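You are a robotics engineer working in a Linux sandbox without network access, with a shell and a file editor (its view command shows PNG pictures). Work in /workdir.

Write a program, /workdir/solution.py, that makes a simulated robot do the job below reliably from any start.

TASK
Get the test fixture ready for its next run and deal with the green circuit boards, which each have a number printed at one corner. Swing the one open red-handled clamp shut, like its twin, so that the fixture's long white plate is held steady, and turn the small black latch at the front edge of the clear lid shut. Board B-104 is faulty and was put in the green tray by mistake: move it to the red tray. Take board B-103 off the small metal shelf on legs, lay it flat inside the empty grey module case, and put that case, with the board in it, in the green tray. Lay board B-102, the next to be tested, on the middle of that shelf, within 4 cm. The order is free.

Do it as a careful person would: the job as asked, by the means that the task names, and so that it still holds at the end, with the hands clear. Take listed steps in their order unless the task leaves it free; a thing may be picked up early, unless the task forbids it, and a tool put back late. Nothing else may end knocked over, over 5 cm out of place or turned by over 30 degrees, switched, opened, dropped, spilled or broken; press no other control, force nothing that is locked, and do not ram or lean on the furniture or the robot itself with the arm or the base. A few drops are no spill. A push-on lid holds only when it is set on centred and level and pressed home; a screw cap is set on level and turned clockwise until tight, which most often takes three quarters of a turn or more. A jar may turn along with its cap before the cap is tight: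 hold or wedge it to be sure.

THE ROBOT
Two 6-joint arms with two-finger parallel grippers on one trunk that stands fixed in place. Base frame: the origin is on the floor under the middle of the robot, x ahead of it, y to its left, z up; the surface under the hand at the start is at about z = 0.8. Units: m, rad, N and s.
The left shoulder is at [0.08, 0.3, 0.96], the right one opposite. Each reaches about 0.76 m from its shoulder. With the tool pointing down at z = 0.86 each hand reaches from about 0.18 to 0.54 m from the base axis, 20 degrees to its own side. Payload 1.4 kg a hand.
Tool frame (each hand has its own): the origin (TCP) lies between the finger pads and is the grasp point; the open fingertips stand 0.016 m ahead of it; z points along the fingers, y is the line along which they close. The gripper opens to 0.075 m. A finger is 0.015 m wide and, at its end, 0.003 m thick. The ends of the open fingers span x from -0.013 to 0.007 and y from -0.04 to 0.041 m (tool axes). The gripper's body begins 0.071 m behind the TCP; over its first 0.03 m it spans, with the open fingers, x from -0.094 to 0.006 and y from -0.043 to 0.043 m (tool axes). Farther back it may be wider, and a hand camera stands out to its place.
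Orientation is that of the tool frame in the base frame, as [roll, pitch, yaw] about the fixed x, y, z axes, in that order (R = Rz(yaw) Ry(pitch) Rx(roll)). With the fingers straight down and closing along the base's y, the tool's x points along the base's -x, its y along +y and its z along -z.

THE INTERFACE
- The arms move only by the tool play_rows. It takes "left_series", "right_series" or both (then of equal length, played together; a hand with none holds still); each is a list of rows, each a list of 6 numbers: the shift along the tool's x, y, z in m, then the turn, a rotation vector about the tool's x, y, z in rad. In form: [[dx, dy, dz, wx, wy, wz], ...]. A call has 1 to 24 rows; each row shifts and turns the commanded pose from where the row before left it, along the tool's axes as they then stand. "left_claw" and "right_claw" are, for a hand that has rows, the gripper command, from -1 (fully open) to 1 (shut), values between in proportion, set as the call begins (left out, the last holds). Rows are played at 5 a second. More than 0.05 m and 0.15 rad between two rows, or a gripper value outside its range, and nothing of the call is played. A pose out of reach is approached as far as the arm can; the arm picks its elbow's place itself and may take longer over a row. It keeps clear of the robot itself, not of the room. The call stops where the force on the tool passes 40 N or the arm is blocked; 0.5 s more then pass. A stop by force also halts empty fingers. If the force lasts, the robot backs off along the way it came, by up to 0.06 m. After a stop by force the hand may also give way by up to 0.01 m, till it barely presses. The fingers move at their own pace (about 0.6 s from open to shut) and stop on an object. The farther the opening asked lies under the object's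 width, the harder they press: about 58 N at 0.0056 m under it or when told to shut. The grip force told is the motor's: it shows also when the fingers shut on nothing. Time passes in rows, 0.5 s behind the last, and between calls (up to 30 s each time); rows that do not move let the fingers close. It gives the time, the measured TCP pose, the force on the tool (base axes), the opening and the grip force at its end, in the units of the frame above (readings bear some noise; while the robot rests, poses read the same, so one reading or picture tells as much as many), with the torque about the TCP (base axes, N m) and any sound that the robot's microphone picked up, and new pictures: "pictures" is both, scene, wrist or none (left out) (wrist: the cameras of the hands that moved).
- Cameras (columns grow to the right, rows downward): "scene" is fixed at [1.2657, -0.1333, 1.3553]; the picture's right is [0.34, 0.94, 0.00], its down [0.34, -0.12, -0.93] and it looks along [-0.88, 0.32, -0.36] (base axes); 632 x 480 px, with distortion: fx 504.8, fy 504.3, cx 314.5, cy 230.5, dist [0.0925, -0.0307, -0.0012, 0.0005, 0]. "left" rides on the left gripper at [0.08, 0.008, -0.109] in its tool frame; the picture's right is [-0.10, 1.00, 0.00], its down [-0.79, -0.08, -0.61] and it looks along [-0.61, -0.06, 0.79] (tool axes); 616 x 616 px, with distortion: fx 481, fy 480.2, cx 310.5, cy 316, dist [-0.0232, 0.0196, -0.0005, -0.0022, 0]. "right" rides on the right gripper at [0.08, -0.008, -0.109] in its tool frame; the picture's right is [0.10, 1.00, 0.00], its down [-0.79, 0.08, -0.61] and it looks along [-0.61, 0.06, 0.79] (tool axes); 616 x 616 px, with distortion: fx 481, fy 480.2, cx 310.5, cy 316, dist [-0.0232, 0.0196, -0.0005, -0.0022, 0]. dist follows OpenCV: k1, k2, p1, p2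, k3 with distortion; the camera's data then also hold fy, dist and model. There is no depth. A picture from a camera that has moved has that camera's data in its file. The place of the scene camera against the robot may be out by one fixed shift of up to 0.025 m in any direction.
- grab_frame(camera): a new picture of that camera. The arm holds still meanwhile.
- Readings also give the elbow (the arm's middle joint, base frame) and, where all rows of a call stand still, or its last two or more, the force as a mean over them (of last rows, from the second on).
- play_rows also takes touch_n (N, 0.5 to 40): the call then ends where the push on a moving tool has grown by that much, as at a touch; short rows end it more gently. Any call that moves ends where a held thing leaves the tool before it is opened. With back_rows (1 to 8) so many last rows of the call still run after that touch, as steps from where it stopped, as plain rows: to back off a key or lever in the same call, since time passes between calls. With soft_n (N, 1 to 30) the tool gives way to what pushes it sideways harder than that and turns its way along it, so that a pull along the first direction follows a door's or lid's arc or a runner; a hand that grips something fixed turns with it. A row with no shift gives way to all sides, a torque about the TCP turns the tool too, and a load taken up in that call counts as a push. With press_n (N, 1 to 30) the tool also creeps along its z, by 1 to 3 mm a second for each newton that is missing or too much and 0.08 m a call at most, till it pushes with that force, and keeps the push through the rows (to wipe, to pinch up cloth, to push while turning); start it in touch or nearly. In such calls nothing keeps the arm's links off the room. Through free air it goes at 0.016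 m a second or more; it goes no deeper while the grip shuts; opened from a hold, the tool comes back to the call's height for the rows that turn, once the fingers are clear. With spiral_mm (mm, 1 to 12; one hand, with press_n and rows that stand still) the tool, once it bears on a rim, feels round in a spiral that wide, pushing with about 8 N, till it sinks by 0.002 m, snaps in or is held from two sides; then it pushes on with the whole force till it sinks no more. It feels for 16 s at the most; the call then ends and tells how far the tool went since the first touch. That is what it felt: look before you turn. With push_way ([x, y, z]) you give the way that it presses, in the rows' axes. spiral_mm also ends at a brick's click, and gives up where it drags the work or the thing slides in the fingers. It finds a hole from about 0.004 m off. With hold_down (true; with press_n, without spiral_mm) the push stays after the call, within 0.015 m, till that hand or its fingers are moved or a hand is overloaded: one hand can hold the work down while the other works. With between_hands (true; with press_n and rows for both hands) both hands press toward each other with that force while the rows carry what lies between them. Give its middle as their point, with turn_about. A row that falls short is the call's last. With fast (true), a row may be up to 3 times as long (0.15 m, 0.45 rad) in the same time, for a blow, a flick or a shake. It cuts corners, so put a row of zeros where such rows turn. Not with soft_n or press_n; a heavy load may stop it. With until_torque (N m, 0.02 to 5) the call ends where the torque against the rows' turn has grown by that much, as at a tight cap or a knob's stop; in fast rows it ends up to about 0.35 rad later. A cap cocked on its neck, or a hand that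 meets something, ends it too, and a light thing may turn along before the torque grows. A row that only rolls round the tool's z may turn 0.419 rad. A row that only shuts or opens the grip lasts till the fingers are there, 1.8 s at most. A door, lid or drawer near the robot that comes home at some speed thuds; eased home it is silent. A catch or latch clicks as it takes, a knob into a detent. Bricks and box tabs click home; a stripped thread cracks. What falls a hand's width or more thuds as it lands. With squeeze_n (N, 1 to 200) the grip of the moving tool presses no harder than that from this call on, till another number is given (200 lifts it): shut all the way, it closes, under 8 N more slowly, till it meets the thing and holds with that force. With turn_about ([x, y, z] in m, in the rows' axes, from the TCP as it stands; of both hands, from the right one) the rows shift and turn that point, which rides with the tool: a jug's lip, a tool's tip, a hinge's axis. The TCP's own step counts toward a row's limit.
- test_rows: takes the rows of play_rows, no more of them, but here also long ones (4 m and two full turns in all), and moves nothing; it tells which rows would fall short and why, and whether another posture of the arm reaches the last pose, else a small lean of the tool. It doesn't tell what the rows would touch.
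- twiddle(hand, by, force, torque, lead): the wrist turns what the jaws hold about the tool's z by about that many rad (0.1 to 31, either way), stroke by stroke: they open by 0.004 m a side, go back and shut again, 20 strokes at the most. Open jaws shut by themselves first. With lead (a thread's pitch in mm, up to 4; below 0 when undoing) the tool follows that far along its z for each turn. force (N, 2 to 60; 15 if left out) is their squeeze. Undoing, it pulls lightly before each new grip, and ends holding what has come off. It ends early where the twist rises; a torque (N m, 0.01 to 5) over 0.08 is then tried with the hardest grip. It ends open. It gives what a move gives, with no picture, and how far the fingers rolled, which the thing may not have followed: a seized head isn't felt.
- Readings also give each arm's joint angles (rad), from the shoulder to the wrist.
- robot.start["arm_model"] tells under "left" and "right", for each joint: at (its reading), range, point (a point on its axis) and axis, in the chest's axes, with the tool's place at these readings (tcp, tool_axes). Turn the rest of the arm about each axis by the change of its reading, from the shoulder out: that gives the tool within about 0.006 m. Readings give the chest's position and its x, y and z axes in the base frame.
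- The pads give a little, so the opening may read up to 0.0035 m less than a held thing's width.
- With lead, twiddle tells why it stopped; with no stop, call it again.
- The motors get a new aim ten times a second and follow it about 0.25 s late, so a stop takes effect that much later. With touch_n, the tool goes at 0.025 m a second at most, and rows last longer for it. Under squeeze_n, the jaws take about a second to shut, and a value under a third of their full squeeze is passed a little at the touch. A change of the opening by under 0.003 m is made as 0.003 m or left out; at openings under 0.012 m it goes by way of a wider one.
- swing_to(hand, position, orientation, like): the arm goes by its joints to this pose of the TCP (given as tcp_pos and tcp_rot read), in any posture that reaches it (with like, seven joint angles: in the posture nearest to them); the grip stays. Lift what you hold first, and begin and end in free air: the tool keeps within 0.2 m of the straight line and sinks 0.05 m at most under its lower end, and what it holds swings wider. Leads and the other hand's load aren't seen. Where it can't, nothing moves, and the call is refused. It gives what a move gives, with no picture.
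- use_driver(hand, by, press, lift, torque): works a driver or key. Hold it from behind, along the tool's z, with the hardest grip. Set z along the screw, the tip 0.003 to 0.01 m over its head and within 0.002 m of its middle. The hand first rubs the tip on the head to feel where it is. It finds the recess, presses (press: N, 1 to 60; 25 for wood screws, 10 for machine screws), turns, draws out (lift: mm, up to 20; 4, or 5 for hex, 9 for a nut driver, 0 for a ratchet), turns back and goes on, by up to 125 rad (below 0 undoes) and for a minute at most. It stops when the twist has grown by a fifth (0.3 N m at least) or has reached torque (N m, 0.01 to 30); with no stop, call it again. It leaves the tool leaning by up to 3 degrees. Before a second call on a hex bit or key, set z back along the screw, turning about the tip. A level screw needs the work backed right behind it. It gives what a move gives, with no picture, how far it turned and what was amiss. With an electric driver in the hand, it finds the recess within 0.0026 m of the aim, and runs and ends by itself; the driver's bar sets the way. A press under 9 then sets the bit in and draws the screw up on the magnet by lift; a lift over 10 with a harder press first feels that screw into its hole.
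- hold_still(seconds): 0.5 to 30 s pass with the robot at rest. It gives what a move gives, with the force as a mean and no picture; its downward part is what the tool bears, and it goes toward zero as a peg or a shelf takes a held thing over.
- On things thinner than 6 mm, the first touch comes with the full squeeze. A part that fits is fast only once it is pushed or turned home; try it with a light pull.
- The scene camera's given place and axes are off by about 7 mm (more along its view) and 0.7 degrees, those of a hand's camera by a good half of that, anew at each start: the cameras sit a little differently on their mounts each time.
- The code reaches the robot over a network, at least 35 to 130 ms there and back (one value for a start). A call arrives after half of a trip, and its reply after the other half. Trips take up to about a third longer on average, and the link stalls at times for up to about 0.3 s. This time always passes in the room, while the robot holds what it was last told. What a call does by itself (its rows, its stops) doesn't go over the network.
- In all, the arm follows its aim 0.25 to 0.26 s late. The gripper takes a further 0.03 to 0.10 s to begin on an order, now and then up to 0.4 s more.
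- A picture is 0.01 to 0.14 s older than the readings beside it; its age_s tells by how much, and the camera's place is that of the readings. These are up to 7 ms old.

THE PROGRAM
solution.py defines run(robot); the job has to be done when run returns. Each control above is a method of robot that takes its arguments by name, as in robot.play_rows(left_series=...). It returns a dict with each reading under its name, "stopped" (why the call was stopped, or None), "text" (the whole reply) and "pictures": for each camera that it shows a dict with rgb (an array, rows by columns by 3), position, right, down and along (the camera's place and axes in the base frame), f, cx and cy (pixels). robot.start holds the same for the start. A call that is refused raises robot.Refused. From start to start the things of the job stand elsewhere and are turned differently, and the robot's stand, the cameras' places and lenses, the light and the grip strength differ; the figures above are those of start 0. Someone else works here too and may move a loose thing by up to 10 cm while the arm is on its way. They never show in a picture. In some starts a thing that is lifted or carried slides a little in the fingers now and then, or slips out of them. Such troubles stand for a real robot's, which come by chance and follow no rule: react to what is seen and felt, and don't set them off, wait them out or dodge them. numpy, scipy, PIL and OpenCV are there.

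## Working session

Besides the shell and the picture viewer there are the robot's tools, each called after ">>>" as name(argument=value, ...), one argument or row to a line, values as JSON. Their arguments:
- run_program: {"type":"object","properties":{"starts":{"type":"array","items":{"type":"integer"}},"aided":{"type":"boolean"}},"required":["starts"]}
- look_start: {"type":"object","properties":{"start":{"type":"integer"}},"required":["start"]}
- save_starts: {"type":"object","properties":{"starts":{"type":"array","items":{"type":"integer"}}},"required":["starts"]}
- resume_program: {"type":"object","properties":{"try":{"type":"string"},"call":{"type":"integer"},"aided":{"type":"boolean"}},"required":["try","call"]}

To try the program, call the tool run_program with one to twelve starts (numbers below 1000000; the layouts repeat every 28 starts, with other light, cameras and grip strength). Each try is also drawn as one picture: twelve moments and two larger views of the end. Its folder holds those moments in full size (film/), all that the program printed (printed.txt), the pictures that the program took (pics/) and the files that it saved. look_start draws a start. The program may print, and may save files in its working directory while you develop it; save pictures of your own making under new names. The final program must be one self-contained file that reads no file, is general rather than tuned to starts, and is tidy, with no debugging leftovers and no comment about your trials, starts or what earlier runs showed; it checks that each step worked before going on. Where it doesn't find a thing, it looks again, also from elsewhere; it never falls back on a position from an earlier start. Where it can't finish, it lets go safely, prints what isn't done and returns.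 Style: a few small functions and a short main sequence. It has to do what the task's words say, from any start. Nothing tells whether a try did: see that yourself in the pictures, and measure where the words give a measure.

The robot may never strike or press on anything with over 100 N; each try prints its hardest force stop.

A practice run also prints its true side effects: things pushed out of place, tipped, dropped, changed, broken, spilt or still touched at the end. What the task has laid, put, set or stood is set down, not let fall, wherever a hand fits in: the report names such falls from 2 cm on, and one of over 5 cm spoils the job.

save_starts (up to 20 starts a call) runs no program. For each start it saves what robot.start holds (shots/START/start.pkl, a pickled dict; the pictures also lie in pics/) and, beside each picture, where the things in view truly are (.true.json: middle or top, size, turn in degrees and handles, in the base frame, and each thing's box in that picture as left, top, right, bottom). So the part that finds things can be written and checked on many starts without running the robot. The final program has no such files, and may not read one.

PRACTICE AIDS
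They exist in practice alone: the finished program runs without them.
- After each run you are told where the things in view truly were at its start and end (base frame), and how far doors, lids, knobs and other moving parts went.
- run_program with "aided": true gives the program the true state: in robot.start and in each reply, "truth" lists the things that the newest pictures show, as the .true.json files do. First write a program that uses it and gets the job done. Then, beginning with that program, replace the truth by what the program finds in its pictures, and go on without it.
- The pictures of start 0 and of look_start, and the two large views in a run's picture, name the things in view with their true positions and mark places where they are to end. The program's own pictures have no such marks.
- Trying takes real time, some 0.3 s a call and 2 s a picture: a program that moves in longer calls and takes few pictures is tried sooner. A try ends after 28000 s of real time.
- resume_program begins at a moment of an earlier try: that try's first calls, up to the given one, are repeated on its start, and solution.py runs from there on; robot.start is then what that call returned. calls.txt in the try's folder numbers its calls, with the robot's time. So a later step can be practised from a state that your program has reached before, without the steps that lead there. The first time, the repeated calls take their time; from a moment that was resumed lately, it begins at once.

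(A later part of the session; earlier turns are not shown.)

```bash
cd /workdir; for s in 3 1 2; do echo == $s; grep -v -E "settle|push option|look#" runs/012_start$s/notes.txt | cut -c1-160; done
```

```text
== 3
[50] lever clamp 0.603 58 [ 2.6 -1.2  0.8] #23 TRUE 58.0 err [-2.8 -4.2  1.6]
>>> clamp: the clamp is out of reach
[56] lever clamp 0.7 58 [ 1.9 -2.7 11.8] #24 TRUE 58.0 err [-1.1 -7.1 13.1]
[60] lever clamp 0.536 58 [-1.2  2.1 -1.5] #25 TRUE 58.0 err [-5.8 -2.1 -0.3]
[63] stroke [-1.1 -5.8  1.1] [0. 0. 0.] [3.8 1.  8. ] ["left joints allow a turn about the tool's z of: [2.443, -0.349]"]
[64] stroke [ 0.1 -5.4  1.6] [-0.8 -4.1  0.8] [2.5 0.9 7.3] ["left joints allow a turn about the tool's z of: [1.92, -0.349]"]
[65] stroke [ 3.9 -8.9  0.6] [-0.7 -7.9  1.9] [1.6 2.3 5.2] ["left joints allow a turn about the tool's z of: [1.92, -0.349]"]
[66] stroke [  9.7 -12.1  -1. ] [  2.  -14.1   2.4] [-0.1  3.3  2.8] ["left joints allow a turn about the tool's z of: [1.571, -0.349]"]
[67] stroke [  8.3 -11.3  -0.2] [  8.8 -22.6   1.7] [-0.8  4.   4.6] ["left joints allow a turn about the tool's z of: [1.222, -0.349]"]
[68] stroke [-5.2 14.2 -0.9] [ 12.  -30.5   1.5] [2.9 3.6 9. ] ["left joints allow a turn about the tool's z of: [0.873, -0.349]"]
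[69] stroke [-6.7  9.3 -0.2] [  8.4 -20.6   0.9] [3.  2.9 7.9] ["left joints allow a turn about the tool's z of: [0.873, -0.349]"]
[70] stroke [-3.1  4.1 -0.3] [  3.7 -14.1   0.7] [3.  4.  8.4] ["left joints allow a turn about the tool's z of: [0.873, -0.349]"]
[71] stroke [-3.6  0.6  1.1] [  1.5 -11.2   0.5] [3.6 3.9 9.4] ["left joints allow a turn about the tool's z of: [0.698, -0.349]"]
[72] stroke [-2.3 -0.3  0.6] [ -1.  -10.8   1.3] [ 1.4  4.8 10.1] ["left joints allow a turn about the tool's z of: [0.698, -0.349]"]
[73] stroke [-0.5  0.   1.4] [ -2.7 -11.    1.7] [1.9 4.9 9.6] ["left joints allow a turn about the tool's z of: [0.524, -0.349]"]
[74] stroke [ 0.2 -1.1  0.7] [ -3.  -11.    2.7] [1.2 5.3 9.9] ["left joints allow a turn about the tool's z of: [0.349, -0.349]"]
[77] lever clamp 0.536 10 [-5.9  1.6  2.9] #26 TRUE 9.2 err [-11.2  -1.    3.3]
[79] lever clamp 0.526 10 [-3.5  2.7  0.4] #27 TRUE 9.2 err [-13.9   1.    2.9]
[83] stroke [-2.7  0.5 -0.3] [0. 0. 0.] [2.9 3.9 9. ] ["left joints allow a turn about the tool's z of: [2.443, -0.175]"]
[84] stroke [-1.6  0.5 -1. ] [-1.9  0.4 -0.2] [1.3 4.  9. ] ["left joints allow a turn about the tool's z of: [2.443, -0.175]"]
[85] stroke [ 1.1  0.2 -0.2] [-3.   0.7 -0.9] [1.9 4.1 8.7] ["left joints allow a turn about the tool's z of: [2.269, -0.175]"]
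[86] stroke [-0.1 -0.7  0.9] [-2.2  0.9 -1.1] [1.2 2.7 8.6] ["left joints allow a turn about the tool's z of: [2.094, -0.175]"]
[87] stroke [ 0.7 -0.2  0.4] [-2.3  0.4 -0.5] [2.3 5.  8.7] ["left joints allow a turn about the tool's z of: [2.094, -0.175]"]
[88] stroke [ 0.3  0.1 -0.1] [-1.8  0.2 -0.2] [2.3 4.3 9. ] ["left joints allow a turn about the tool's z of: [2.094, -0.175]"]
[89] stroke [-0.9  0.2 -0.4] [-1.6  0.3 -0.3] [2.2 4.3 9.5] ["left joints allow a turn about the tool's z of: [2.094, -0.175]"]
[90] stroke [-0.3 -1.2  0. ] [-2.3  0.5 -0.5] [1.4 4.2 8.2] ["left joints allow a turn about the tool's z of: [1.92, -0.175]"]
[91] stroke [ 0.1 -0.   0.3] [-2.4 -0.4 -0.5] [1.4 4.7 9.6] ["left joints allow a turn about the tool's z of: [1.92, -0.175]"]
[92] stroke [-0.4 -0.2  0.3] [-2.3 -0.4 -0.3] [1.7 4.8 9.7] ["left joints allow a turn about the tool's z of: [1.745, -0.175]"]
[93] stroke [ 0.6  0.4 -0.3] [-2.6 -0.6 -0.1] [1.1 4.9 9.7] ["left joints allow a turn about the tool's z of: [1.745, -0.175]"]
[94] stroke [-0.9  1.1  0.5] [-2.2 -0.3 -0.3] [0.8 0.9 1.7] ["left joints allow a turn about the tool's z of: [1.745, -0.175]"]
[95] stroke [ 1.4 -0.7  0.3] [-2.8  0.5  0. ] [ 2.4  8.4 13.5] ["left joints allow a turn about the tool's z of: [1.222, -0.175]"]
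[96] stroke [-0.8  1.   0.2] [-1.8  0.   0.2] [-0.8 -4.3 -8.7] ["left joints allow a turn about the tool's z of: [1.222, -0.175]"]
[97] stroke [1.2 1.  0.2] [-2.3  0.7  0.3] [-0.2 -1.6 -3.6] ["left joints allow a turn about the tool's z of: [1.222, -0.175]"]
[98] stroke [14.9  0.7 -0.5] [-1.5  1.4  0.5] [-1.1 -3.6 -5.2] ["left joints allow a turn about the tool's z of: [1.222, -0.175]"]
[99] stroke [ 8.   0.5 -0.9] [9.  1.9 0.1] [-1.5 -4.2 -8.8] ["left joints allow a turn about the tool's z of: [1.222, -0.175]"]
[100] stroke [ 5.7  0.5 -0.9] [12.   2.2 -0.5] [-1.7  1.2  2.4] ["left joints allow a turn about the tool's z of: [1.047, -0.175]"]
[101] stroke [ 5.7  0.5 -0.9] [12.   2.5 -1.2] [-1.3  5.7 10.3] ["left joints allow a turn about the tool's z of: [1.047, -0.175]"]
[102] stroke [-9.1  0.8 -0.2] [12.   2.9 -1.8] [0.9 2.7 6. ] ["left joints allow a turn about the tool's z of: [1.047, -0.175]"]
[105] lever clamp 0.592 2 [ 2.3  0.2 -1.2] #28 TRUE 1.9 err [-10.6   1.    1.1]
[107] lever clamp 0.551 4 [-1.8 -3.1  3.1] #29 TRUE 1.9 err [-12.1  -2.4   4.2]
[110] stroke [-0.   0.8 -0.2] [0. 0. 0.] [1.3 5.8 9.6] ["left joints allow a turn about the tool's z of: [1.92, -0.175]"]
[111] stroke [ 0.   0.3 -0.2] [-0.   0.5 -0.1] [1.6 5.  9.4] ["left joints allow a turn about the tool's z of: [1.92, -0.175]"]
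[112] stroke [ 0.1 -0.2 -0.2] [ 0.   0.7 -0.3] [0.8 4.7 8.5] ["left joints allow a turn about the tool's z of: [1.92, -0.175]"]
[113] stroke [-1.   0.6 -0.4] [ 0.1  0.6 -0.4] [ 2.6  6.9 14.9] ["left joints allow a turn about the tool's z of: [1.92, -0.175]"]
[114] stroke [-0.6  0.2 -0.2] [-0.6  1.  -0.6] [1.4 5.4 8.7] ["left joints allow a turn about the tool's z of: [1.745, -0.175]"]
[115] stroke [-0.6 -0.3 -0.2] [-1.   1.1 -0.7] [1.9 4.3 9.4] ["left joints allow a turn about the tool's z of: [1.745, -0.175]"]
[116] stroke [ 2.4 -0.4  0.8] [-1.4  0.9 -0.9] [1.1 4.5 9.2] ["left joints allow a turn about the tool's z of: [1.745, -0.175]"]
[117] stroke [ 1.2 -0.6  1.1] [ 0.2  0.6 -0.3] [0.7 3.6 4.3] ["left joints allow a turn about the tool's z of: [1.745, -0.175]"]
[118] stroke [ 1.3  1.5 -0.1] [1.1 0.2 0.5] [ 0.2 -0.1 -0.3] ["left joints allow a turn about the tool's z of: [1.745, -0.175]"]
[119] stroke [ 1.4  1.1 -0.1] [2.  1.3 0.4] [-0.2  0.  -0.3] ["left joints allow a turn about the tool's z of: [1.745, -0.175]"]
[120] stroke [ 1.4  0.6 -0.1] [2.9 2.  0.3] [-0.1 -0.7 -2.2] ["left joints allow a turn about the tool's z of: [1.745, -0.175]"]
[121] stroke [10.8 -0.2 -0.9] [3.9 2.4 0.2] [ 1.   5.5 10.9] ["left joints allow a turn about the tool's z of: [1.745, -0.175]"]
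[122] stroke [-8.  -1.6 -1. ] [11.5  2.3 -0.4] [1.7 5.7 9. ] ["left joints allow a turn about the tool's z of: [1.047, -0.175]"]
[123] stroke [-4.7 -1.3  0.5] [ 5.9  1.1 -1.1] [1.4 4.6 9.6] ["left joints allow a turn about the tool's z of: [1.047, -0.175]"]
[124] stroke [-2.5  0.4  0.3] [ 2.7  0.2 -0.7] [1.6 4.2 8.3] ["left joints allow a turn about the tool's z of: [1.047, -0.175]"]
[125] stroke [4.6 0.2 0.7] [ 0.9  0.5 -0.6] [1.2 3.1 6.2] ["left joints allow a turn about the tool's z of: [1.047, -0.175]"]
[126] stroke [5.3 0.3 0.8] [ 4.1  0.7 -0.1] [ 0.3  0.5 -0.2] ["left joints allow a turn about the tool's z of: [1.047, -0.175]"]
[127] stroke [11.8  0.1  0.5] [7.8 0.8 0.5] [ -3.6  -7.1 -13.9] ["left joints allow a turn about the tool's z of: [1.047, -0.175]"]
[128] stroke [10.5 -0.4 -0.5] [12.   0.9  0.8] [-1.  -1.7 -4.2] ["left joints allow a turn about the tool's z of: [1.222, -0.175]"]
[129] stroke [ 2.2 -0.3 -0.4] [12.   0.7  0.5] [0.2 2.6 5. ] ["left joints allow a turn about the tool's z of: [1.047, -0.175]"]
[132] lever clamp 0.548 4 [ 3.5  0.1 -2.6] #30 TRUE 1.9 err [-8.3 -2.1  1. ]
[134] lever clamp 0.518 4 [-5.   1.8  3.3] #31 TRUE 1.9 err [-13.3  -0.2   4.3]
[139] stroke [-11.5  -5.6   1.4] [0. 0. 0.] [0.4 3.3 5.9] ["left joints allow a turn about the tool's z of: [2.269, -0.175]"]
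[140] stroke [-12.6  -3.1   1.6] [-8.  -3.9  1. ] [1.6 4.1 8.2] ["left joints allow a turn about the tool's z of: [2.269, -0.175]"]
[141] stroke [-5.9  0.   0.1] [-12.   -6.1   2.1] [1.7 4.5 9.8] ["left joints allow a turn about the tool's z of: [2.269, -0.175]"]
[142] stroke [-6.9  0.9 -0.2] [-12.   -6.1   2.2] [1.7 4.4 9.1] ["left joints allow a turn about the tool's z of: [2.094, -0.175]"]
[143] stroke [-6.6  0.1  0.1] [-12.   -5.5   2.1] [ 0.2 -0.7 -1. ] ["left joints allow a turn about the tool's z of: [2.094, -0.175]"]
[144] stroke [-6.6 -0.4  0.1] [-12.   -5.4   2.1] [ 1.  -0.2 -2.2] ["left joints allow a turn about the tool's z of: [2.094, -0.175]"]
[145] stroke [-6.  -1.   0.1] [-12.   -5.7   2.2] [1.1 0.6 0.8] ["left joints allow a turn about the tool's z of: [2.094, -0.175]"]
[146] stroke [-7.6 -0.3 -0.2] [-12.   -6.3   2.2] [1.1 4.8 9.1] ["left joints allow a turn about the tool's z of: [2.094, -0.175]"]
[147] stroke [-8.9  0.1  0.7] [-12.   -6.5   2. ] [0.9 1.9 3. ] ["left joints allow a turn about the tool's z of: [1.92, -0.175]"]
[148] stroke [-8.8 -0.4  0.7] [-12.   -6.4   2.5] [1.4 2.  3.5] ["left joints allow a turn about the tool's z of: [1.92, -0.175]"]
[149] stroke [-8.8  0.3  0.2] [-12.   -6.7   3. ] [-0.4 -0.2 -2.1] ["left joints allow a turn about the tool's z of: [2.094, -0.175]"]
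[150] stroke [-8.7 -0.2  0.2] [-12.   -6.5   3. ] [ 0.2 -0.1 -0.1] ["left joints allow a turn about the tool's z of: [1.92, -0.175]"]
[151] stroke [-9.7  0.8 -1.2] [-12.   -6.6   3. ] [1.3 4.9 8.8] ["left joints allow a turn about the tool's z of: [1.396, -0.175]"]
[152] stroke [-10.6   1.3  -0.2] [-12.   -6.1   2.2] [1.6 4.4 9.8] ["left joints allow a turn about the tool's z of: [1.396, -0.175]"]
[153] stroke [-9.1  1.3 -0.2] [-12.   -5.1   2. ] [0.5 4.4 8. ] ["left joints allow a turn about the tool's z of: [1.396, -0.175]"]
[154] stroke [ 9.6  1.2 -0.6] [-12.   -4.2   1.9] [-1.7 -4.3 -6. ] ["left joints allow a turn about the tool's z of: [1.396, -0.175]"]
[155] stroke [ 4.5  1.2 -0.6] [-5.3 -3.4  1.4] [-2.3 -0.6 -2.1] ["left joints allow a turn about the tool's z of: [1.396, -0.175]"]
[156] stroke [ 2.5  0.4 -0.3] [-2.1 -2.6  1. ] [-1.2 -2.8 -8. ] ["left joints allow a turn about the tool's z of: [1.396, -0.175]"]
[157] stroke [-1.6  0.5 -0.3] [-0.4 -2.2  0.7] [-1.8  2.5  3.8] ["left joints allow a turn about the tool's z of: [1.222, -0.175]"]
[158] stroke [-0.1  0.4 -0.4] [-1.5 -1.9  0.5] [-2.4 -5.1 -9.4] ["left joints allow a turn about the tool's z of: [1.396, -0.175]"]
[161] lever clamp 0.524 4 [ 0.1 -0.6 -1.8] #32 TRUE 1.9 err [-12.9  -0.7   2. ]
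[163] lever clamp 0.534 4 [-1.3  0.5  0.6] #33 TRUE 1.9 err [-14.   -0.3   2.5]
[166] stroke [-0.9 -0.4  0.4] [0. 0. 0.] [1.6 4.5 9.6] ["left joints allow a turn about the tool's z of: [1.396, -0.175]"]
[167] stroke [-0.5  0.3  0.1] [-0.6 -0.3  0.3] [1.  4.3 8.9] ["left joints allow a turn about the tool's z of: [1.396, -0.175]"]
[168] stroke [-0.4 -0.1  0.3] [-0.9 -0.1  0.4] [-0.3  2.1  4. ] ["left joints allow a turn about the tool's z of: [1.396, -0.175]"]
[169] stroke [-1.3  0.5 -0.3] [-1.2 -0.1  0.6] [0.8 1.2 2. ] ["left joints allow a turn about the tool's z of: [1.396, -0.175]"]
[170] stroke [-0.2  0.7 -0.5] [-2.1  0.2  0.4] [1.7 0.9 0.6] ["left joints allow a turn about the tool's z of: [1.396, -0.175]"]
[171] stroke [ 0.4  0.2 -0.6] [-2.2  0.7  0. ] [0.3 0.7 0.6] ["left joints allow a turn about the tool's z of: [1.396, -0.175]"]
[172] stroke [ 1.2 -0.3 -0.4] [-1.9  0.8 -0.3] [1.3 5.2 9.4] ["left joints allow a turn about the tool's z of: [1.222, -0.175]"]
[173] stroke [0.1 0.9 0.3] [-1.1  0.6 -0.6] [0.9 4.6 9.1] ["left joints allow a turn about the tool's z of: [1.222, -0.175]"]
[174] stroke [0.2 0.4 0.3] [-1.   1.3 -0.4] [0.4 4.1 8.9] ["left joints allow a turn about the tool's z of: [1.222, -0.175]"]
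[175] stroke [0.5 0.  0.4] [-0.9  1.6 -0.3] [0.2 0.8 0.2] ["left joints allow a turn about the tool's z of: [1.222, -0.175]"]
[176] stroke [ 1.  -0.6  0.5] [-0.6  1.6  0.1] [0.5 1.2 0.9] ["left joints allow a turn about the tool's z of: [1.222, -0.175]"]
[177] stroke [ 1.1 -0.  -0. ] [0.1 1.2 0.4] [0.5 1.4 2.8] ["left joints allow a turn about the tool's z of: [1.222, -0.175]"]
[178] stroke [-5.4 -0.2 -1.2] [0.9 1.1 0.4] [ 0.9  4.2 10. ] ["left joints allow a turn about the tool's z of: [0.698, -0.175]"]
[179] stroke [ 0.2  0.1 -0.6] [-2.9  1.  -0.5] [0.3 5.1 9.2] ["left joints allow a turn about the tool's z of: [0.698, -0.175]"]
[180] stroke [ 1.2  0.3 -0.2] [-2.8  1.  -0.9] [1.2 5.  8.6] ["left joints allow a turn about the tool's z of: [0.698, -0.175]"]
[181] stroke [0.7 0.4 0.1] [-2.   1.2 -1. ] [1.4 4.6 9.6] ["left joints allow a turn about the tool's z of: [0.698, -0.175]"]
[182] stroke [-1.   0.7  0.7] [-1.5  1.5 -0.9] [ 1.1 -1.8 -2.7] ["left joints allow a turn about the tool's z of: [0.698, -0.175]"]
[183] stroke [13.   0.4 -0. ] [-2.2  2.  -0.5] [-1.2 -1.5 -4. ] ["left joints allow a turn about the tool's z of: [0.698, -0.175]"]
[184] stroke [12.9  0.2 -0.5] [ 6.9  2.3 -0.5] [-2.2 -3.9 -7.8] ["left joints allow a turn about the tool's z of: [0.698, -0.175]"]
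[185] stroke [ 7.6  0.  -0.8] [12.   2.4 -0.9] [-1.8 -1.3 -2.2] ["left joints allow a turn about the tool's z of: [0.698, -0.175]"]
[188] lever clamp 0.597 4 [ 5.1 -0.7 -1.6] #34 TRUE 1.9 err [-8.7 -1.   0.8]
[190] lever clamp 0.537 2 [-4.4  2.6  2. ] #35 TRUE 1.9 err [-13.1   1.6   2.7]
[194] stroke [-0.3  0.5 -0.3] [0. 0. 0.] [0.3 5.1 8.5] ["left joints allow a turn about the tool's z of: [1.92, -0.175]"]
[195] stroke [-0.   0.3 -0.2] [-0.2  0.3 -0.2] [1.8 4.5 8.7] ["left joints allow a turn about the tool's z of: [2.094, -0.175]"]
[196] stroke [0.6 0.4 0.7] [-0.2  0.5 -0.3] [1.1 5.  9.1] ["left joints allow a turn about the tool's z of: [1.92, -0.175]"]
[197] stroke [0.9 0.2 0.7] [0.2 0.8 0.1] [1.4 4.8 8.9] ["left joints allow a turn about the tool's z of: [1.92, -0.175]"]
[198] stroke [-0.6  0.1  0.9] [0.8 1.  0.6] [-0.1 -2.9 -8.1] ["left joints allow a turn about the tool's z of: [1.92, -0.175]"]
[199] stroke [ 7.1 -0.6  0.2] [0.4 1.  1.2] [-0.7 -1.8 -4.2] ["left joints allow a turn about the tool's z of: [2.094, -0.175]"]
[200] stroke [ 8.4 -0.8  0.3] [5.4 0.6 1.4] [-1.6 -0.5 -0.4] ["left joints allow a turn about the tool's z of: [1.92, -0.175]"]
[201] stroke [10.3 -1.   0.3] [11.2  0.   1.5] [-2.5 -1.  -0.5] ["left joints allow a turn about the tool's z of: [1.92, -0.175]"]
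[202] stroke [10.9 -0.2 -0.2] [12.  -0.7  1.7] [-1.6  2.3  1.7] ["left joints allow a turn about the tool's z of: [1.92, -0.175]"]
[203] stroke [10.9 -0.1 -0.3] [12.  -0.8  1.6] [-2.2  1.8  1.6] ["left joints allow a turn about the tool's z of: [1.92, -0.175]"]
[204] stroke [10.9 -0.4 -0.3] [12.  -0.9  1.4] [-2.1  1.7  1.8] ["left joints allow a turn about the tool's z of: [1.92, -0.175]"]
[205] stroke [ 9.5  1.9 -1.5] [12.  -1.2  1.2] [-1.   1.4  2. ] ["left joints allow a turn about the tool's z of: [1.92, -0.175]"]
[206] stroke [-7.2 -0.5  0.7] [12.   0.2  0.1] [ 0.9  5.2 10.1] ["left joints allow a turn about the tool's z of: [1.222, -0.175]"]
[207] stroke [-6.1 -0.3  1. ] [ 7.  -0.2  0.6] [1.4 5.  8.6] ["left joints allow a turn about the tool's z of: [1.222, -0.175]"]
[208] stroke [-5.3 -0.2  1.2] [ 2.7 -0.4  1.3] [1.9 0.3 0.6] ["left joints allow a turn about the tool's z of: [1.396, -0.175]"]
[209] stroke [ 4.9 -0.3  0.4] [-1.  -0.5  2.1] [ 0.5 -1.2 -1.7] ["left joints allow a turn about the tool's z of: [1.396, -0.175]"]
[210] stroke [10.7 -0.5 -0. ] [ 2.5 -0.7  2.4] [-1.7 -1.6 -6.7] ["left joints allow a turn about the tool's z of: [1.396, -0.175]"]
[211] stroke [11.9 -0.5 -0.1] [ 9.9 -1.   2.4] [-0.7  1.1  1.2] ["left joints allow a turn about the tool's z of: [1.396, -0.175]"]
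[212] stroke [ 9.1  0.7 -0.4] [12.  -1.4  2.3] [-3.2 -2.5 -8.8] ["left joints allow a turn about the tool's z of: [1.222, -0.175]"]
[213] stroke [ 8.6  0.7 -0.4] [12.  -0.9  2. ] [-1.5 -3.8 -7.5] ["left joints allow a turn about the tool's z of: [1.396, -0.175]"]
[216] lever clamp 0.546 2 [-0.2  0.1 -1.6] #36 TRUE 1.9 err [-13.1   1.7   1. ]
[218] lever clamp 0.566 2 [-0.6 -0.7  2.1] #37 TRUE 1.9 err [-13.6   0.9   3.1]
[222] stroke [ 1.4 -5.8  2.5] [0. 0. 0.] [1.1 5.2 9.5] ["left joints allow a turn about the tool's z of: [1.222, -0.175]"]
[223] stroke [-2.2 -3.   1.7] [ 1.  -4.   1.7] [ 0.8  5.2 10.2] ["left joints allow a turn about the tool's z of: [1.222, -0.175]"]
[224] stroke [0.7 0.1 0.6] [-0.5 -6.1  2.9] [0.6 4.8 8.1] ["left joints allow a turn about the tool's z of: [1.222, -0.175]"]
[225] stroke [ 0.8 -0.   0.8] [-0. -6.  3.] [1.4 0.6 1.4] ["left joints allow a turn about the tool's z of: [1.222, -0.175]"]
[226] stroke [ 0.5 -0.2  0.9] [ 0.5 -6.   3. ] [1.  5.  8.8] ["left joints allow a turn about the tool's z of: [1.222, -0.175]"]
[227] stroke [-0.4 -0.4  1. ] [ 0.9 -6.2  3. ] [0.3 3.6 9.6] ["left joints allow a turn about the tool's z of: [1.222, -0.175]"]
[228] stroke [0.4 1.4 0.2] [ 0.6 -6.4  3. ] [1.  4.5 9.3] ["left joints allow a turn about the tool's z of: [1.222, -0.175]"]
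[229] stroke [-1.1  1.2  0.4] [ 0.9 -5.5  3. ] [0.7 4.9 8.9] ["left joints allow a turn about the tool's z of: [1.222, -0.175]"]
[230] stroke [-0.5  1.   0.6] [ 0.1 -4.6  3. ] [ 1.5 -0.1 -1.9] ["left joints allow a turn about the tool's z of: [1.222, -0.175]"]
[231] stroke [-0.5  0.8  0.6] [-0.3 -3.9  3. ] [ 1.4 -0.3 -0.5] ["left joints allow a turn about the tool's z of: [1.222, -0.175]"]
[232] stroke [-0.5  0.6  0.6] [-0.6 -3.3  3. ] [ 1.  -0.6 -1.3] ["left joints allow a turn about the tool's z of: [1.222, -0.175]"]
[233] stroke [1.  0.3 0.6] [-0.9 -2.9  3. ] [ 1.1 -0.4 -1. ] ["left joints allow a turn about the tool's z of: [1.222, -0.175]"]
[234] stroke [-1.3 -3.4  0.7] [-0.2 -2.7  3. ] [0.7 4.1 8.6] ["left joints allow a turn about the tool's z of: [0.698, -0.175]"]
[235] stroke [ 1.6 -1.1  1.3] [-1.1 -5.1  3. ] [0.4 6.1 9.2] ["left joints allow a turn about the tool's z of: [0.698, -0.175]"]
[236] stroke [ 0.1 -1.1  2. ] [-0.  -5.9  3. ] [0.2 5.1 8.4] ["left joints allow a turn about the tool's z of: [0.698, -0.175]"]
[237] stroke [-0.6  0.5  1.8] [ 0.  -6.6  3. ] [0.7 4.  8.9] ["left joints allow a turn about the tool's z of: [0.698, -0.175]"]
[238] stroke [-0.   0.8  2.3] [-0.4 -6.3  3. ] [1.1 4.9 9.5] ["left joints allow a turn about the tool's z of: [0.524, -0.175]"]
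[239] stroke [2.  0.9 2.5] [-0.4 -5.7  3. ] [ 0.6 -0.8 -3.8] ["left joints allow a turn about the tool's z of: [0.698, -0.175]"]
[240] stroke [12.2  0.6  1.9] [ 1.  -5.1  3. ] [-0.6 -3.  -7.3] ["left joints allow a turn about the tool's z of: [0.698, -0.175]"]
[241] stroke [12.1  0.5  1.6] [ 9.5 -4.7  3. ] [-1.9 -4.1 -8.6] ["left joints allow a turn about the tool's z of: [0.698, -0.175]"]
[244] lever clamp 0.608 4 [ 0.7 -1.9 -0.6] #38 TRUE 1.9 err [-12.7  -1.    2.3]
>>> clamp False
[249] lever latch 0.538 90 [ 2.7  2.  -1.3] #39 TRUE 90.0 err [-8.7  1.5 -1.1]
[252] lever latch 0.453 90 [0.8 1.1 0.9] #40 TRUE 90.0 err [-7.7  2.4 -0.1]
[258] stroke [-0.  -6.9 -2.3] [0. 0. 0.] [-3.2 -4.3 -2.2] ["right joints allow a turn about the tool's z of: [0.698, -0.698]"]
[259] stroke [-1.2 -2.1 -2.5] [-0.  -4.9 -1.6] [1.7 8.7 1.5] ["right joints allow a turn about the tool's z of: [0.873, -0.698]"]
[260] stroke [ 1.3 -1.8 -2.5] [-0.9 -6.3 -3.3] [0.1 7.6 0.9] ["right joints allow a turn about the tool's z of: [1.047, -0.698]"]
[261] stroke [ 1.8 -0.2 -1.8] [ 0.  -7.6 -5. ] [-1.2  9.   1.3] ["right joints allow a turn about the tool's z of: [1.222, -0.698]"]
[262] stroke [ 1.5 -0.8 -0.6] [ 1.3 -7.7 -6.3] [-1.7  7.6  1.8] ["right joints allow a turn about the tool's z of: [1.571, -0.698]"]
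[263] stroke [ 2.5 -0.7 -1.1] [ 2.3 -8.3 -6.7] [-2.3  7.   2.3] ["right joints allow a turn about the tool's z of: [3.491, -0.698]"]
[264] stroke [ 3.3 -0.2 -1.9] [ 4.1 -8.7 -7.4] [-4.5  7.3  1.4] ["right joints allow a turn about the tool's z of: [3.491, -0.698]"]
[265] stroke [ 2.2 -0.9 -2.6] [ 6.4 -8.9 -8.8] [-6.3  6.5  1.1] ["right joints allow a turn about the tool's z of: [3.491, -0.698]"]
[266] stroke [ 0.9  0.2 -1.5] [  7.9  -9.5 -10.7] [-5.7  5.8  2.3] ["right joints allow a turn about the tool's z of: [3.491, -0.698]"]
[267] stroke [ 0.6 -1.2 -0.9] [  8.   -9.4 -11.7] [-5.6  5.3  1. ] ["right joints allow a turn about the tool's z of: [3.491, -0.698]"]
[268] stroke [-0.6 -2.5 -0.3] [  8.  -10.2 -12. ] [-6.4  3.4  2. ] ["right joints allow a turn about the tool's z of: [3.491, -0.698]"]
[269] stroke [-0.8 -2.1  0.8] [  7.6 -11.9 -12. ] [-4.1  3.8 -0. ] ["right joints allow a turn about the tool's z of: [3.491, -0.698]", 'heard: click']
[270] stroke [ -1.1 -15.    0.4] [  7.  -13.4 -11.5] [-5.9  6.1  0.6] ["right joints allow a turn about the tool's z of: [3.316, -0.698]"]
[271] stroke [ -1.7 -15.1  -0.2] [  6.3 -22.  -11.2] [-6.8  6.4 -1.9] ["right joints allow a turn about the tool's z of: [3.316, -0.698]"]
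[274] lever latch 0.479 0 [ 0.8 -0.3  1.8] #41 TRUE -0.0 err [-7.2  1.6  1.5]
>>> latch True
[275] real 206 sim 407
== 1
[51] lever clamp 0.734 58 [3.  3.3 6.3] #23 TRUE 58.0 err [-4.1 -7.2  6.3]
[54] lever clamp 0.5 58 [ 7.1  7.1 -3.1] #24 TRUE 58.0 err [ 2.9 -0.   2.5]
>>> clamp: the clamp is out of reach
>>> clamp: the clamp is out of reach
>>> clamp: the clamp is out of reach
>>> clamp: the clamp is out of reach
>>> clamp: the clamp is out of reach
>>> clamp: the clamp is out of reach
>>> clamp: the clamp is out of reach
>>> clamp: the clamp is out of reach
>>> clamp False
[58] lever latch 0.0563 90 [12.9 -2.9 15.6] #25 TRUE 90.0 err [-119.2   35.    15.5]
>>> latch: the latch is not to be seen
[60] lever latch 0.0502 90 [10.1  1.8 18.4] #26 TRUE 90.0 err [-121.9   39.7   18.3]
>>> latch: the latch is not to be seen
[62] lever latch 0.0687 90 [ 1.8 -2.8 -1.8] #27 TRUE 90.0 err [-130.2   35.    -1.9]
>>> latch: the latch is not to be seen
[64] lever latch 0.0675 90 [-0.3 -7.8 -2.1] #28 TRUE 90.0 err [-132.3   30.1   -2.2]
>>> latch: the latch is not to be seen
[66] lever latch 0.0574 90 [10.7 -2.  17.1] #29 TRUE 90.0 err [-121.3   35.9   17. ]
>>> latch: the latch is not to be seen
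[68] lever latch 0.0704 90 [-1.   1.3  0.4] #30 TRUE 90.0 err [-133.1   39.2    0.3]
>>> latch: the latch is not to be seen
[70] lever latch 0.067 90 [-0.9 -1.4 -1.3] #31 TRUE 90.0 err [-133.    36.5   -1.5]
>>> latch: the latch is not to be seen
[72] lever latch 0.0594 90 [ 8.8 -2.5 18.7] #32 TRUE 90.0 err [-123.3   35.4   18.6]
>>> latch: the latch is not to be seen
>>> latch False
[73] real 118 sim 156
== 2
[52] lever clamp 0.676 58 [-1.6  1.7  8.8] #23 TRUE 58.0 err [-12.3  -0.6   8.9]
[55] lever clamp 0.535 58 [2.2 8.4 2.7] #24 TRUE 58.0 err [-10.2   7.4   6. ]
[59] stroke [ 6.1 -9.  -1.9] [0. 0. 0.] [-1.2  1.6 -2. ] ["left joints allow a turn about the tool's z of: [0.349, -3.665]"]
[60] stroke [ 1.1  0.7 -1.2] [ 4.3 -6.3 -1.3] [-0.3  2.  -2.1] ["left joints allow a turn about the tool's z of: [0.349, -3.665]"]
[61] stroke [ 2.5 -3.8 -1.7] [ 5.  -5.8 -2.2] [-1.1  2.8  0.3] ["left joints allow a turn about the tool's z of: [0.349, -3.665]"]
[62] stroke [ 3.9 -6.5 -2.4] [ 6.7 -8.5 -3. ] [-1.1  3.3  1.5] ["left joints allow a turn about the tool's z of: [0.349, -3.665]"]
[63] stroke [ 2.  -1.1 -3.2] [  9.5 -13.   -3. ] [-2.8  4.   1.2] ["left joints allow a turn about the tool's z of: [0.349, -3.665]"]
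[64] stroke [ 1.1  4.4 -3.9] [ 10.9 -13.8  -3. ] [-2.8  2.3  1.2] ["left joints allow a turn about the tool's z of: [0.349, -3.665]"]
[65] stroke [-0.7  3.  -4.3] [ 11.6 -10.7  -3. ] [-1.3  1.6  1.6] ["left joints allow a turn about the tool's z of: [0.349, -3.665]"]
[66] stroke [-1.3  5.1 -5.8] [11.2 -8.6 -3. ] [-2.4  1.7  2.5] ["left joints allow a turn about the tool's z of: [0.349, -3.665]"]
[67] stroke [-4.6  4.5 -6.1] [10.3 -5.  -3. ] [-1.1  2.9  4.8] ["left joints allow a turn about the tool's z of: [0.349, -3.665]"]
[68] stroke [-14.    2.9  -5.1] [ 7.  -1.9 -3. ] [1.  2.9 4.7] ["left joints allow a turn about the tool's z of: [0.349, -3.665]"]
[69] stroke [-11.    1.2  -4.5] [-2.8  0.1 -3. ] [0.7 2.6 6.9] ["left joints allow a turn about the tool's z of: [0.349, -3.665]"]
[70] stroke [-3.9 -1.3 -4.6] [-10.4   1.   -3. ] [0.9 1.8 2.8] ["left joints allow a turn about the tool's z of: [0.349, -3.665]"]
[71] stroke [-4.7 -0.6 -2.5] [-12.    0.1  -3. ] [-1.   3.8  9.1] ["left joints allow a turn about the tool's z of: [0.349, -3.665]"]
[72] stroke [-5.7 -0.5 -2.4] [-12.   -0.3  -3. ] [-0.4  4.4  8. ] ["left joints allow a turn about the tool's z of: [0.349, -3.665]"]
[73] stroke [-5.7  1.3 -3. ] [-12.   -0.7  -3. ] [0.8 4.3 8.4] ["left joints allow a turn about the tool's z of: [0.349, -3.665]"]
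[74] stroke [-4.3  1.3 -3. ] [-12.    0.2  -3. ] [0.6 1.8 2.9] ["left joints allow a turn about the tool's z of: [0.349, -3.665]"]
[75] stroke [-4.3  1.3 -3. ] [-12.    1.1  -3. ] [0.2 0.6 2.6] ["left joints allow a turn about the tool's z of: [0.349, -3.665]"]
[76] stroke [-3.8  1.2 -3.1] [-12.   2.  -3.] [-0.2  1.6  3.2] ["left joints allow a turn about the tool's z of: [0.349, -3.665]"]
[77] stroke [-3.8  1.2 -3.1] [-12.    2.8  -3. ] [0.2 0.8 4.1] ["left joints allow a turn about the tool's z of: [0.349, -3.665]"]
[78] stroke [-3.8  1.2 -3.1] [-12.    3.7  -3. ] [0.3 0.5 2.3] ["left joints allow a turn about the tool's z of: [0.349, -3.665]"]
[81] lever clamp 0.696 26 [-5.1  0.9  2.3] #25 TRUE 25.9 err [-16.5   6.1   5.9]
[83] lever clamp 0.555 26 [ 9.1 -5.5 -7.7] #26 TRUE 25.9 err [-7.1 -0.6 -3.4]
[89] stroke [ 1.5 -7.2 -0.3] [0. 0. 0.] [0.1 2.3 6.4] ["left joints allow a turn about the tool's z of: [0.873, -2.967]"]
[90] stroke [-2.7 -1.3  0.3] [ 1.  -5.  -0.2] [-1.9  1.6  0.2] ["left joints allow a turn about the tool's z of: [0.873, -2.967]"]
[91] stroke [-2.3 -1.7  0.3] [-0.8 -6.  -0. ] [-0.8  2.3  2. ] ["left joints allow a turn about the tool's z of: [0.873, -2.967]"]
[92] stroke [-2.9 -0.4  0.2] [-2.4 -7.2  0.2] [-0.5  2.5  5.2] ["left joints allow a turn about the tool's z of: [0.873, -2.967]"]
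[93] stroke [-3.2 -3.1  0.2] [-4.4 -7.5  0.4] [0.8 2.4 3.6] ["left joints allow a turn about the tool's z of: [0.873, -2.967]"]
[94] stroke [-7.7  4.6 -0.1] [-6.7 -9.7  0.5] [1.4 2.3 6.6] ["left joints allow a turn about the tool's z of: [0.873, -2.967]"]
[95] stroke [-6.1  0.9  0.1] [-12.   -6.5   0.4] [1.8 2.6 7.5] ["left joints allow a turn about the tool's z of: [0.873, -2.967]"]
[96] stroke [-6.7 -1.7  0.1] [-12.   -5.8   0.5] [2.5 4.  6. ] ["left joints allow a turn about the tool's z of: [0.873, -2.967]"]
[97] stroke [-6.9 -1.  -0.3] [-12.   -7.    0.5] [2.2 3.1 6.9] ["left joints allow a turn about the tool's z of: [0.873, -2.967]"]
[98] stroke [-9.2  3.3 -0.1] [-12.   -7.8   0.3] [2.2 1.9 7. ] ["left joints allow a turn about the tool's z of: [0.873, -2.967]"]
[99] stroke [-8.8 -0.3 -0.1] [-12.   -5.5   0.2] [1.6 3.2 6.8] ["left joints allow a turn about the tool's z of: [0.873, -2.967]"]
[100] stroke [-6.5 -1.8  0.4] [-12.   -5.7   0.1] [1.4 4.  7.9] ["left joints allow a turn about the tool's z of: [0.873, -2.967]"]
[101] stroke [ -7.9 -11.9   3.6] [-12.   -7.    0.4] [ 2.7  7.9 16.1] ["left joints allow a turn about the tool's z of: [0.873, -2.967]"]
[102] stroke [ -8.5 -10.6   2.7] [-12.  -15.3   2.9] [1.7 5.  4.4] ["left joints allow a turn about the tool's z of: [0.873, -2.967]"]
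[103] stroke [-7.8 -8.   2.2] [-12.  -22.7   3. ] [0.2 4.3 4.5] ["left joints allow a turn about the tool's z of: [0.873, -3.142]", 'heard: click']
[104] stroke [-7.7 -7.8  2.2] [-12.  -28.3   3. ] [ 1.1 10.4 19.3] ["left joints allow a turn about the tool's z of: [0.873, -3.142]"]
[105] stroke [-7.8 -7.3  2.2] [-12.  -33.8   3. ] [ 1.7 14.4 26.5] ["left joints allow a turn about the tool's z of: [0.873, -3.142]"]
[106] stroke [-7.3 -7.7  2.2] [-12. -35.   3.] [ 0.8 12.4 23.7] ["left joints allow a turn about the tool's z of: [0.873, -3.142]"]
[109] lever clamp 0.611 0 [ 1.3 -2.3  4.1] #27 TRUE -0.0 err [-7.  -2.6  1.9]
>>> clamp True
[113] lever latch 0.533 90 [ 7.   3.3 -3.1] #28 TRUE 90.0 err [-6.   4.1 -1.8]
[116] lever latch 0.474 90 [0.3 1.6 1.8] #29 TRUE 90.0 err [-5.6  5.2  0.3]
[119] stroke [ 0.9 -9.1  3.4] [0. 0. 0.] [2.1 9.6 2.3] ["right joints allow a turn about the tool's z of: [1.047, -0.698]"]
[120] stroke [ 2.9 -3.5  1.8] [ 0.6 -6.4  2.4] [0.7 4.3 0.3] ["right joints allow a turn about the tool's z of: [3.316, -0.698]"]
[121] stroke [2.7 0.7 1. ] [ 2.7 -8.8  3.7] [-1.4  8.1  0.5] ["right joints allow a turn about the tool's z of: [3.316, -0.698]"]
[122] stroke [2.  1.9 1.1] [ 4.6 -8.3  4.4] [-2.6  7.6  0.4] ["right joints allow a turn about the tool's z of: [3.316, -0.698]"]
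[123] stroke [0.4 1.6 0.6] [ 6.  -7.   5.1] [-3.5  8.2  1.3] ["right joints allow a turn about the tool's z of: [3.316, -0.698]"]
[124] stroke [ 1.7 -0.3  0.4] [ 6.3 -5.8  5.5] [-5.8  8.   0.9] ["right joints allow a turn about the tool's z of: [3.316, -0.698]"]
[125] stroke [ 0.9  0.8 -2.2] [ 7.5 -6.1  5.8] [-4.7  6.5  2. ] ["right joints allow a turn about the tool's z of: [3.316, -0.698]"]
[126] stroke [ 1.3  0.  -1.3] [ 8.  -5.5  4.3] [-7.2  6.5  1.4] ["right joints allow a turn about the tool's z of: [3.316, -0.698]"]
[127] stroke [ 1.2 -0.3 -1.7] [ 8.  -5.5  3.4] [-6.3  5.7  0.8] ["right joints allow a turn about the tool's z of: [3.316, -0.698]"]
[128] stroke [ 2.4 -1.4 -2.3] [ 8.  -5.7  2.3] [-6.9  4.8  1.7] ["right joints allow a turn about the tool's z of: [3.316, -0.698]"]
[129] stroke [ 4.  -3.  -1.4] [ 8.  -6.7  0.6] [-7.6  4.4  2.3] ["right joints allow a turn about the tool's z of: [3.316, -0.873]"]
[130] stroke [ 5.4 -4.4 -2.2] [ 8.  -8.8 -0.4] [-7.2  2.9  2.7] ["right joints allow a turn about the tool's z of: [3.316, -0.873]"]
[131] stroke [  2.3 -11.2  -2. ] [  8.  -11.9  -1.9] [-5.6  4.8  2. ] ["right joints allow a turn about the tool's z of: [3.316, -0.873]", 'heard: click']
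[132] stroke [  2.2 -10.3  -1.6] [  8.  -19.7  -3.3] [-5.9  5.5  1.3] ["right joints allow a turn about the tool's z of: [3.316, -0.873]"]
[133] stroke [  2.1 -10.6  -1.2] [  8.  -22.   -4.4] [-6.1  6.1  2.9] ["right joints allow a turn about the tool's z of: [3.316, -0.873]"]
[136] lever latch 0.517 0 [ 2.6  0.7 -1.3] #30 TRUE -0.0 err [-3.4  5.1 -1.2]
>>> latch True
[137] real 145 sim 230
```

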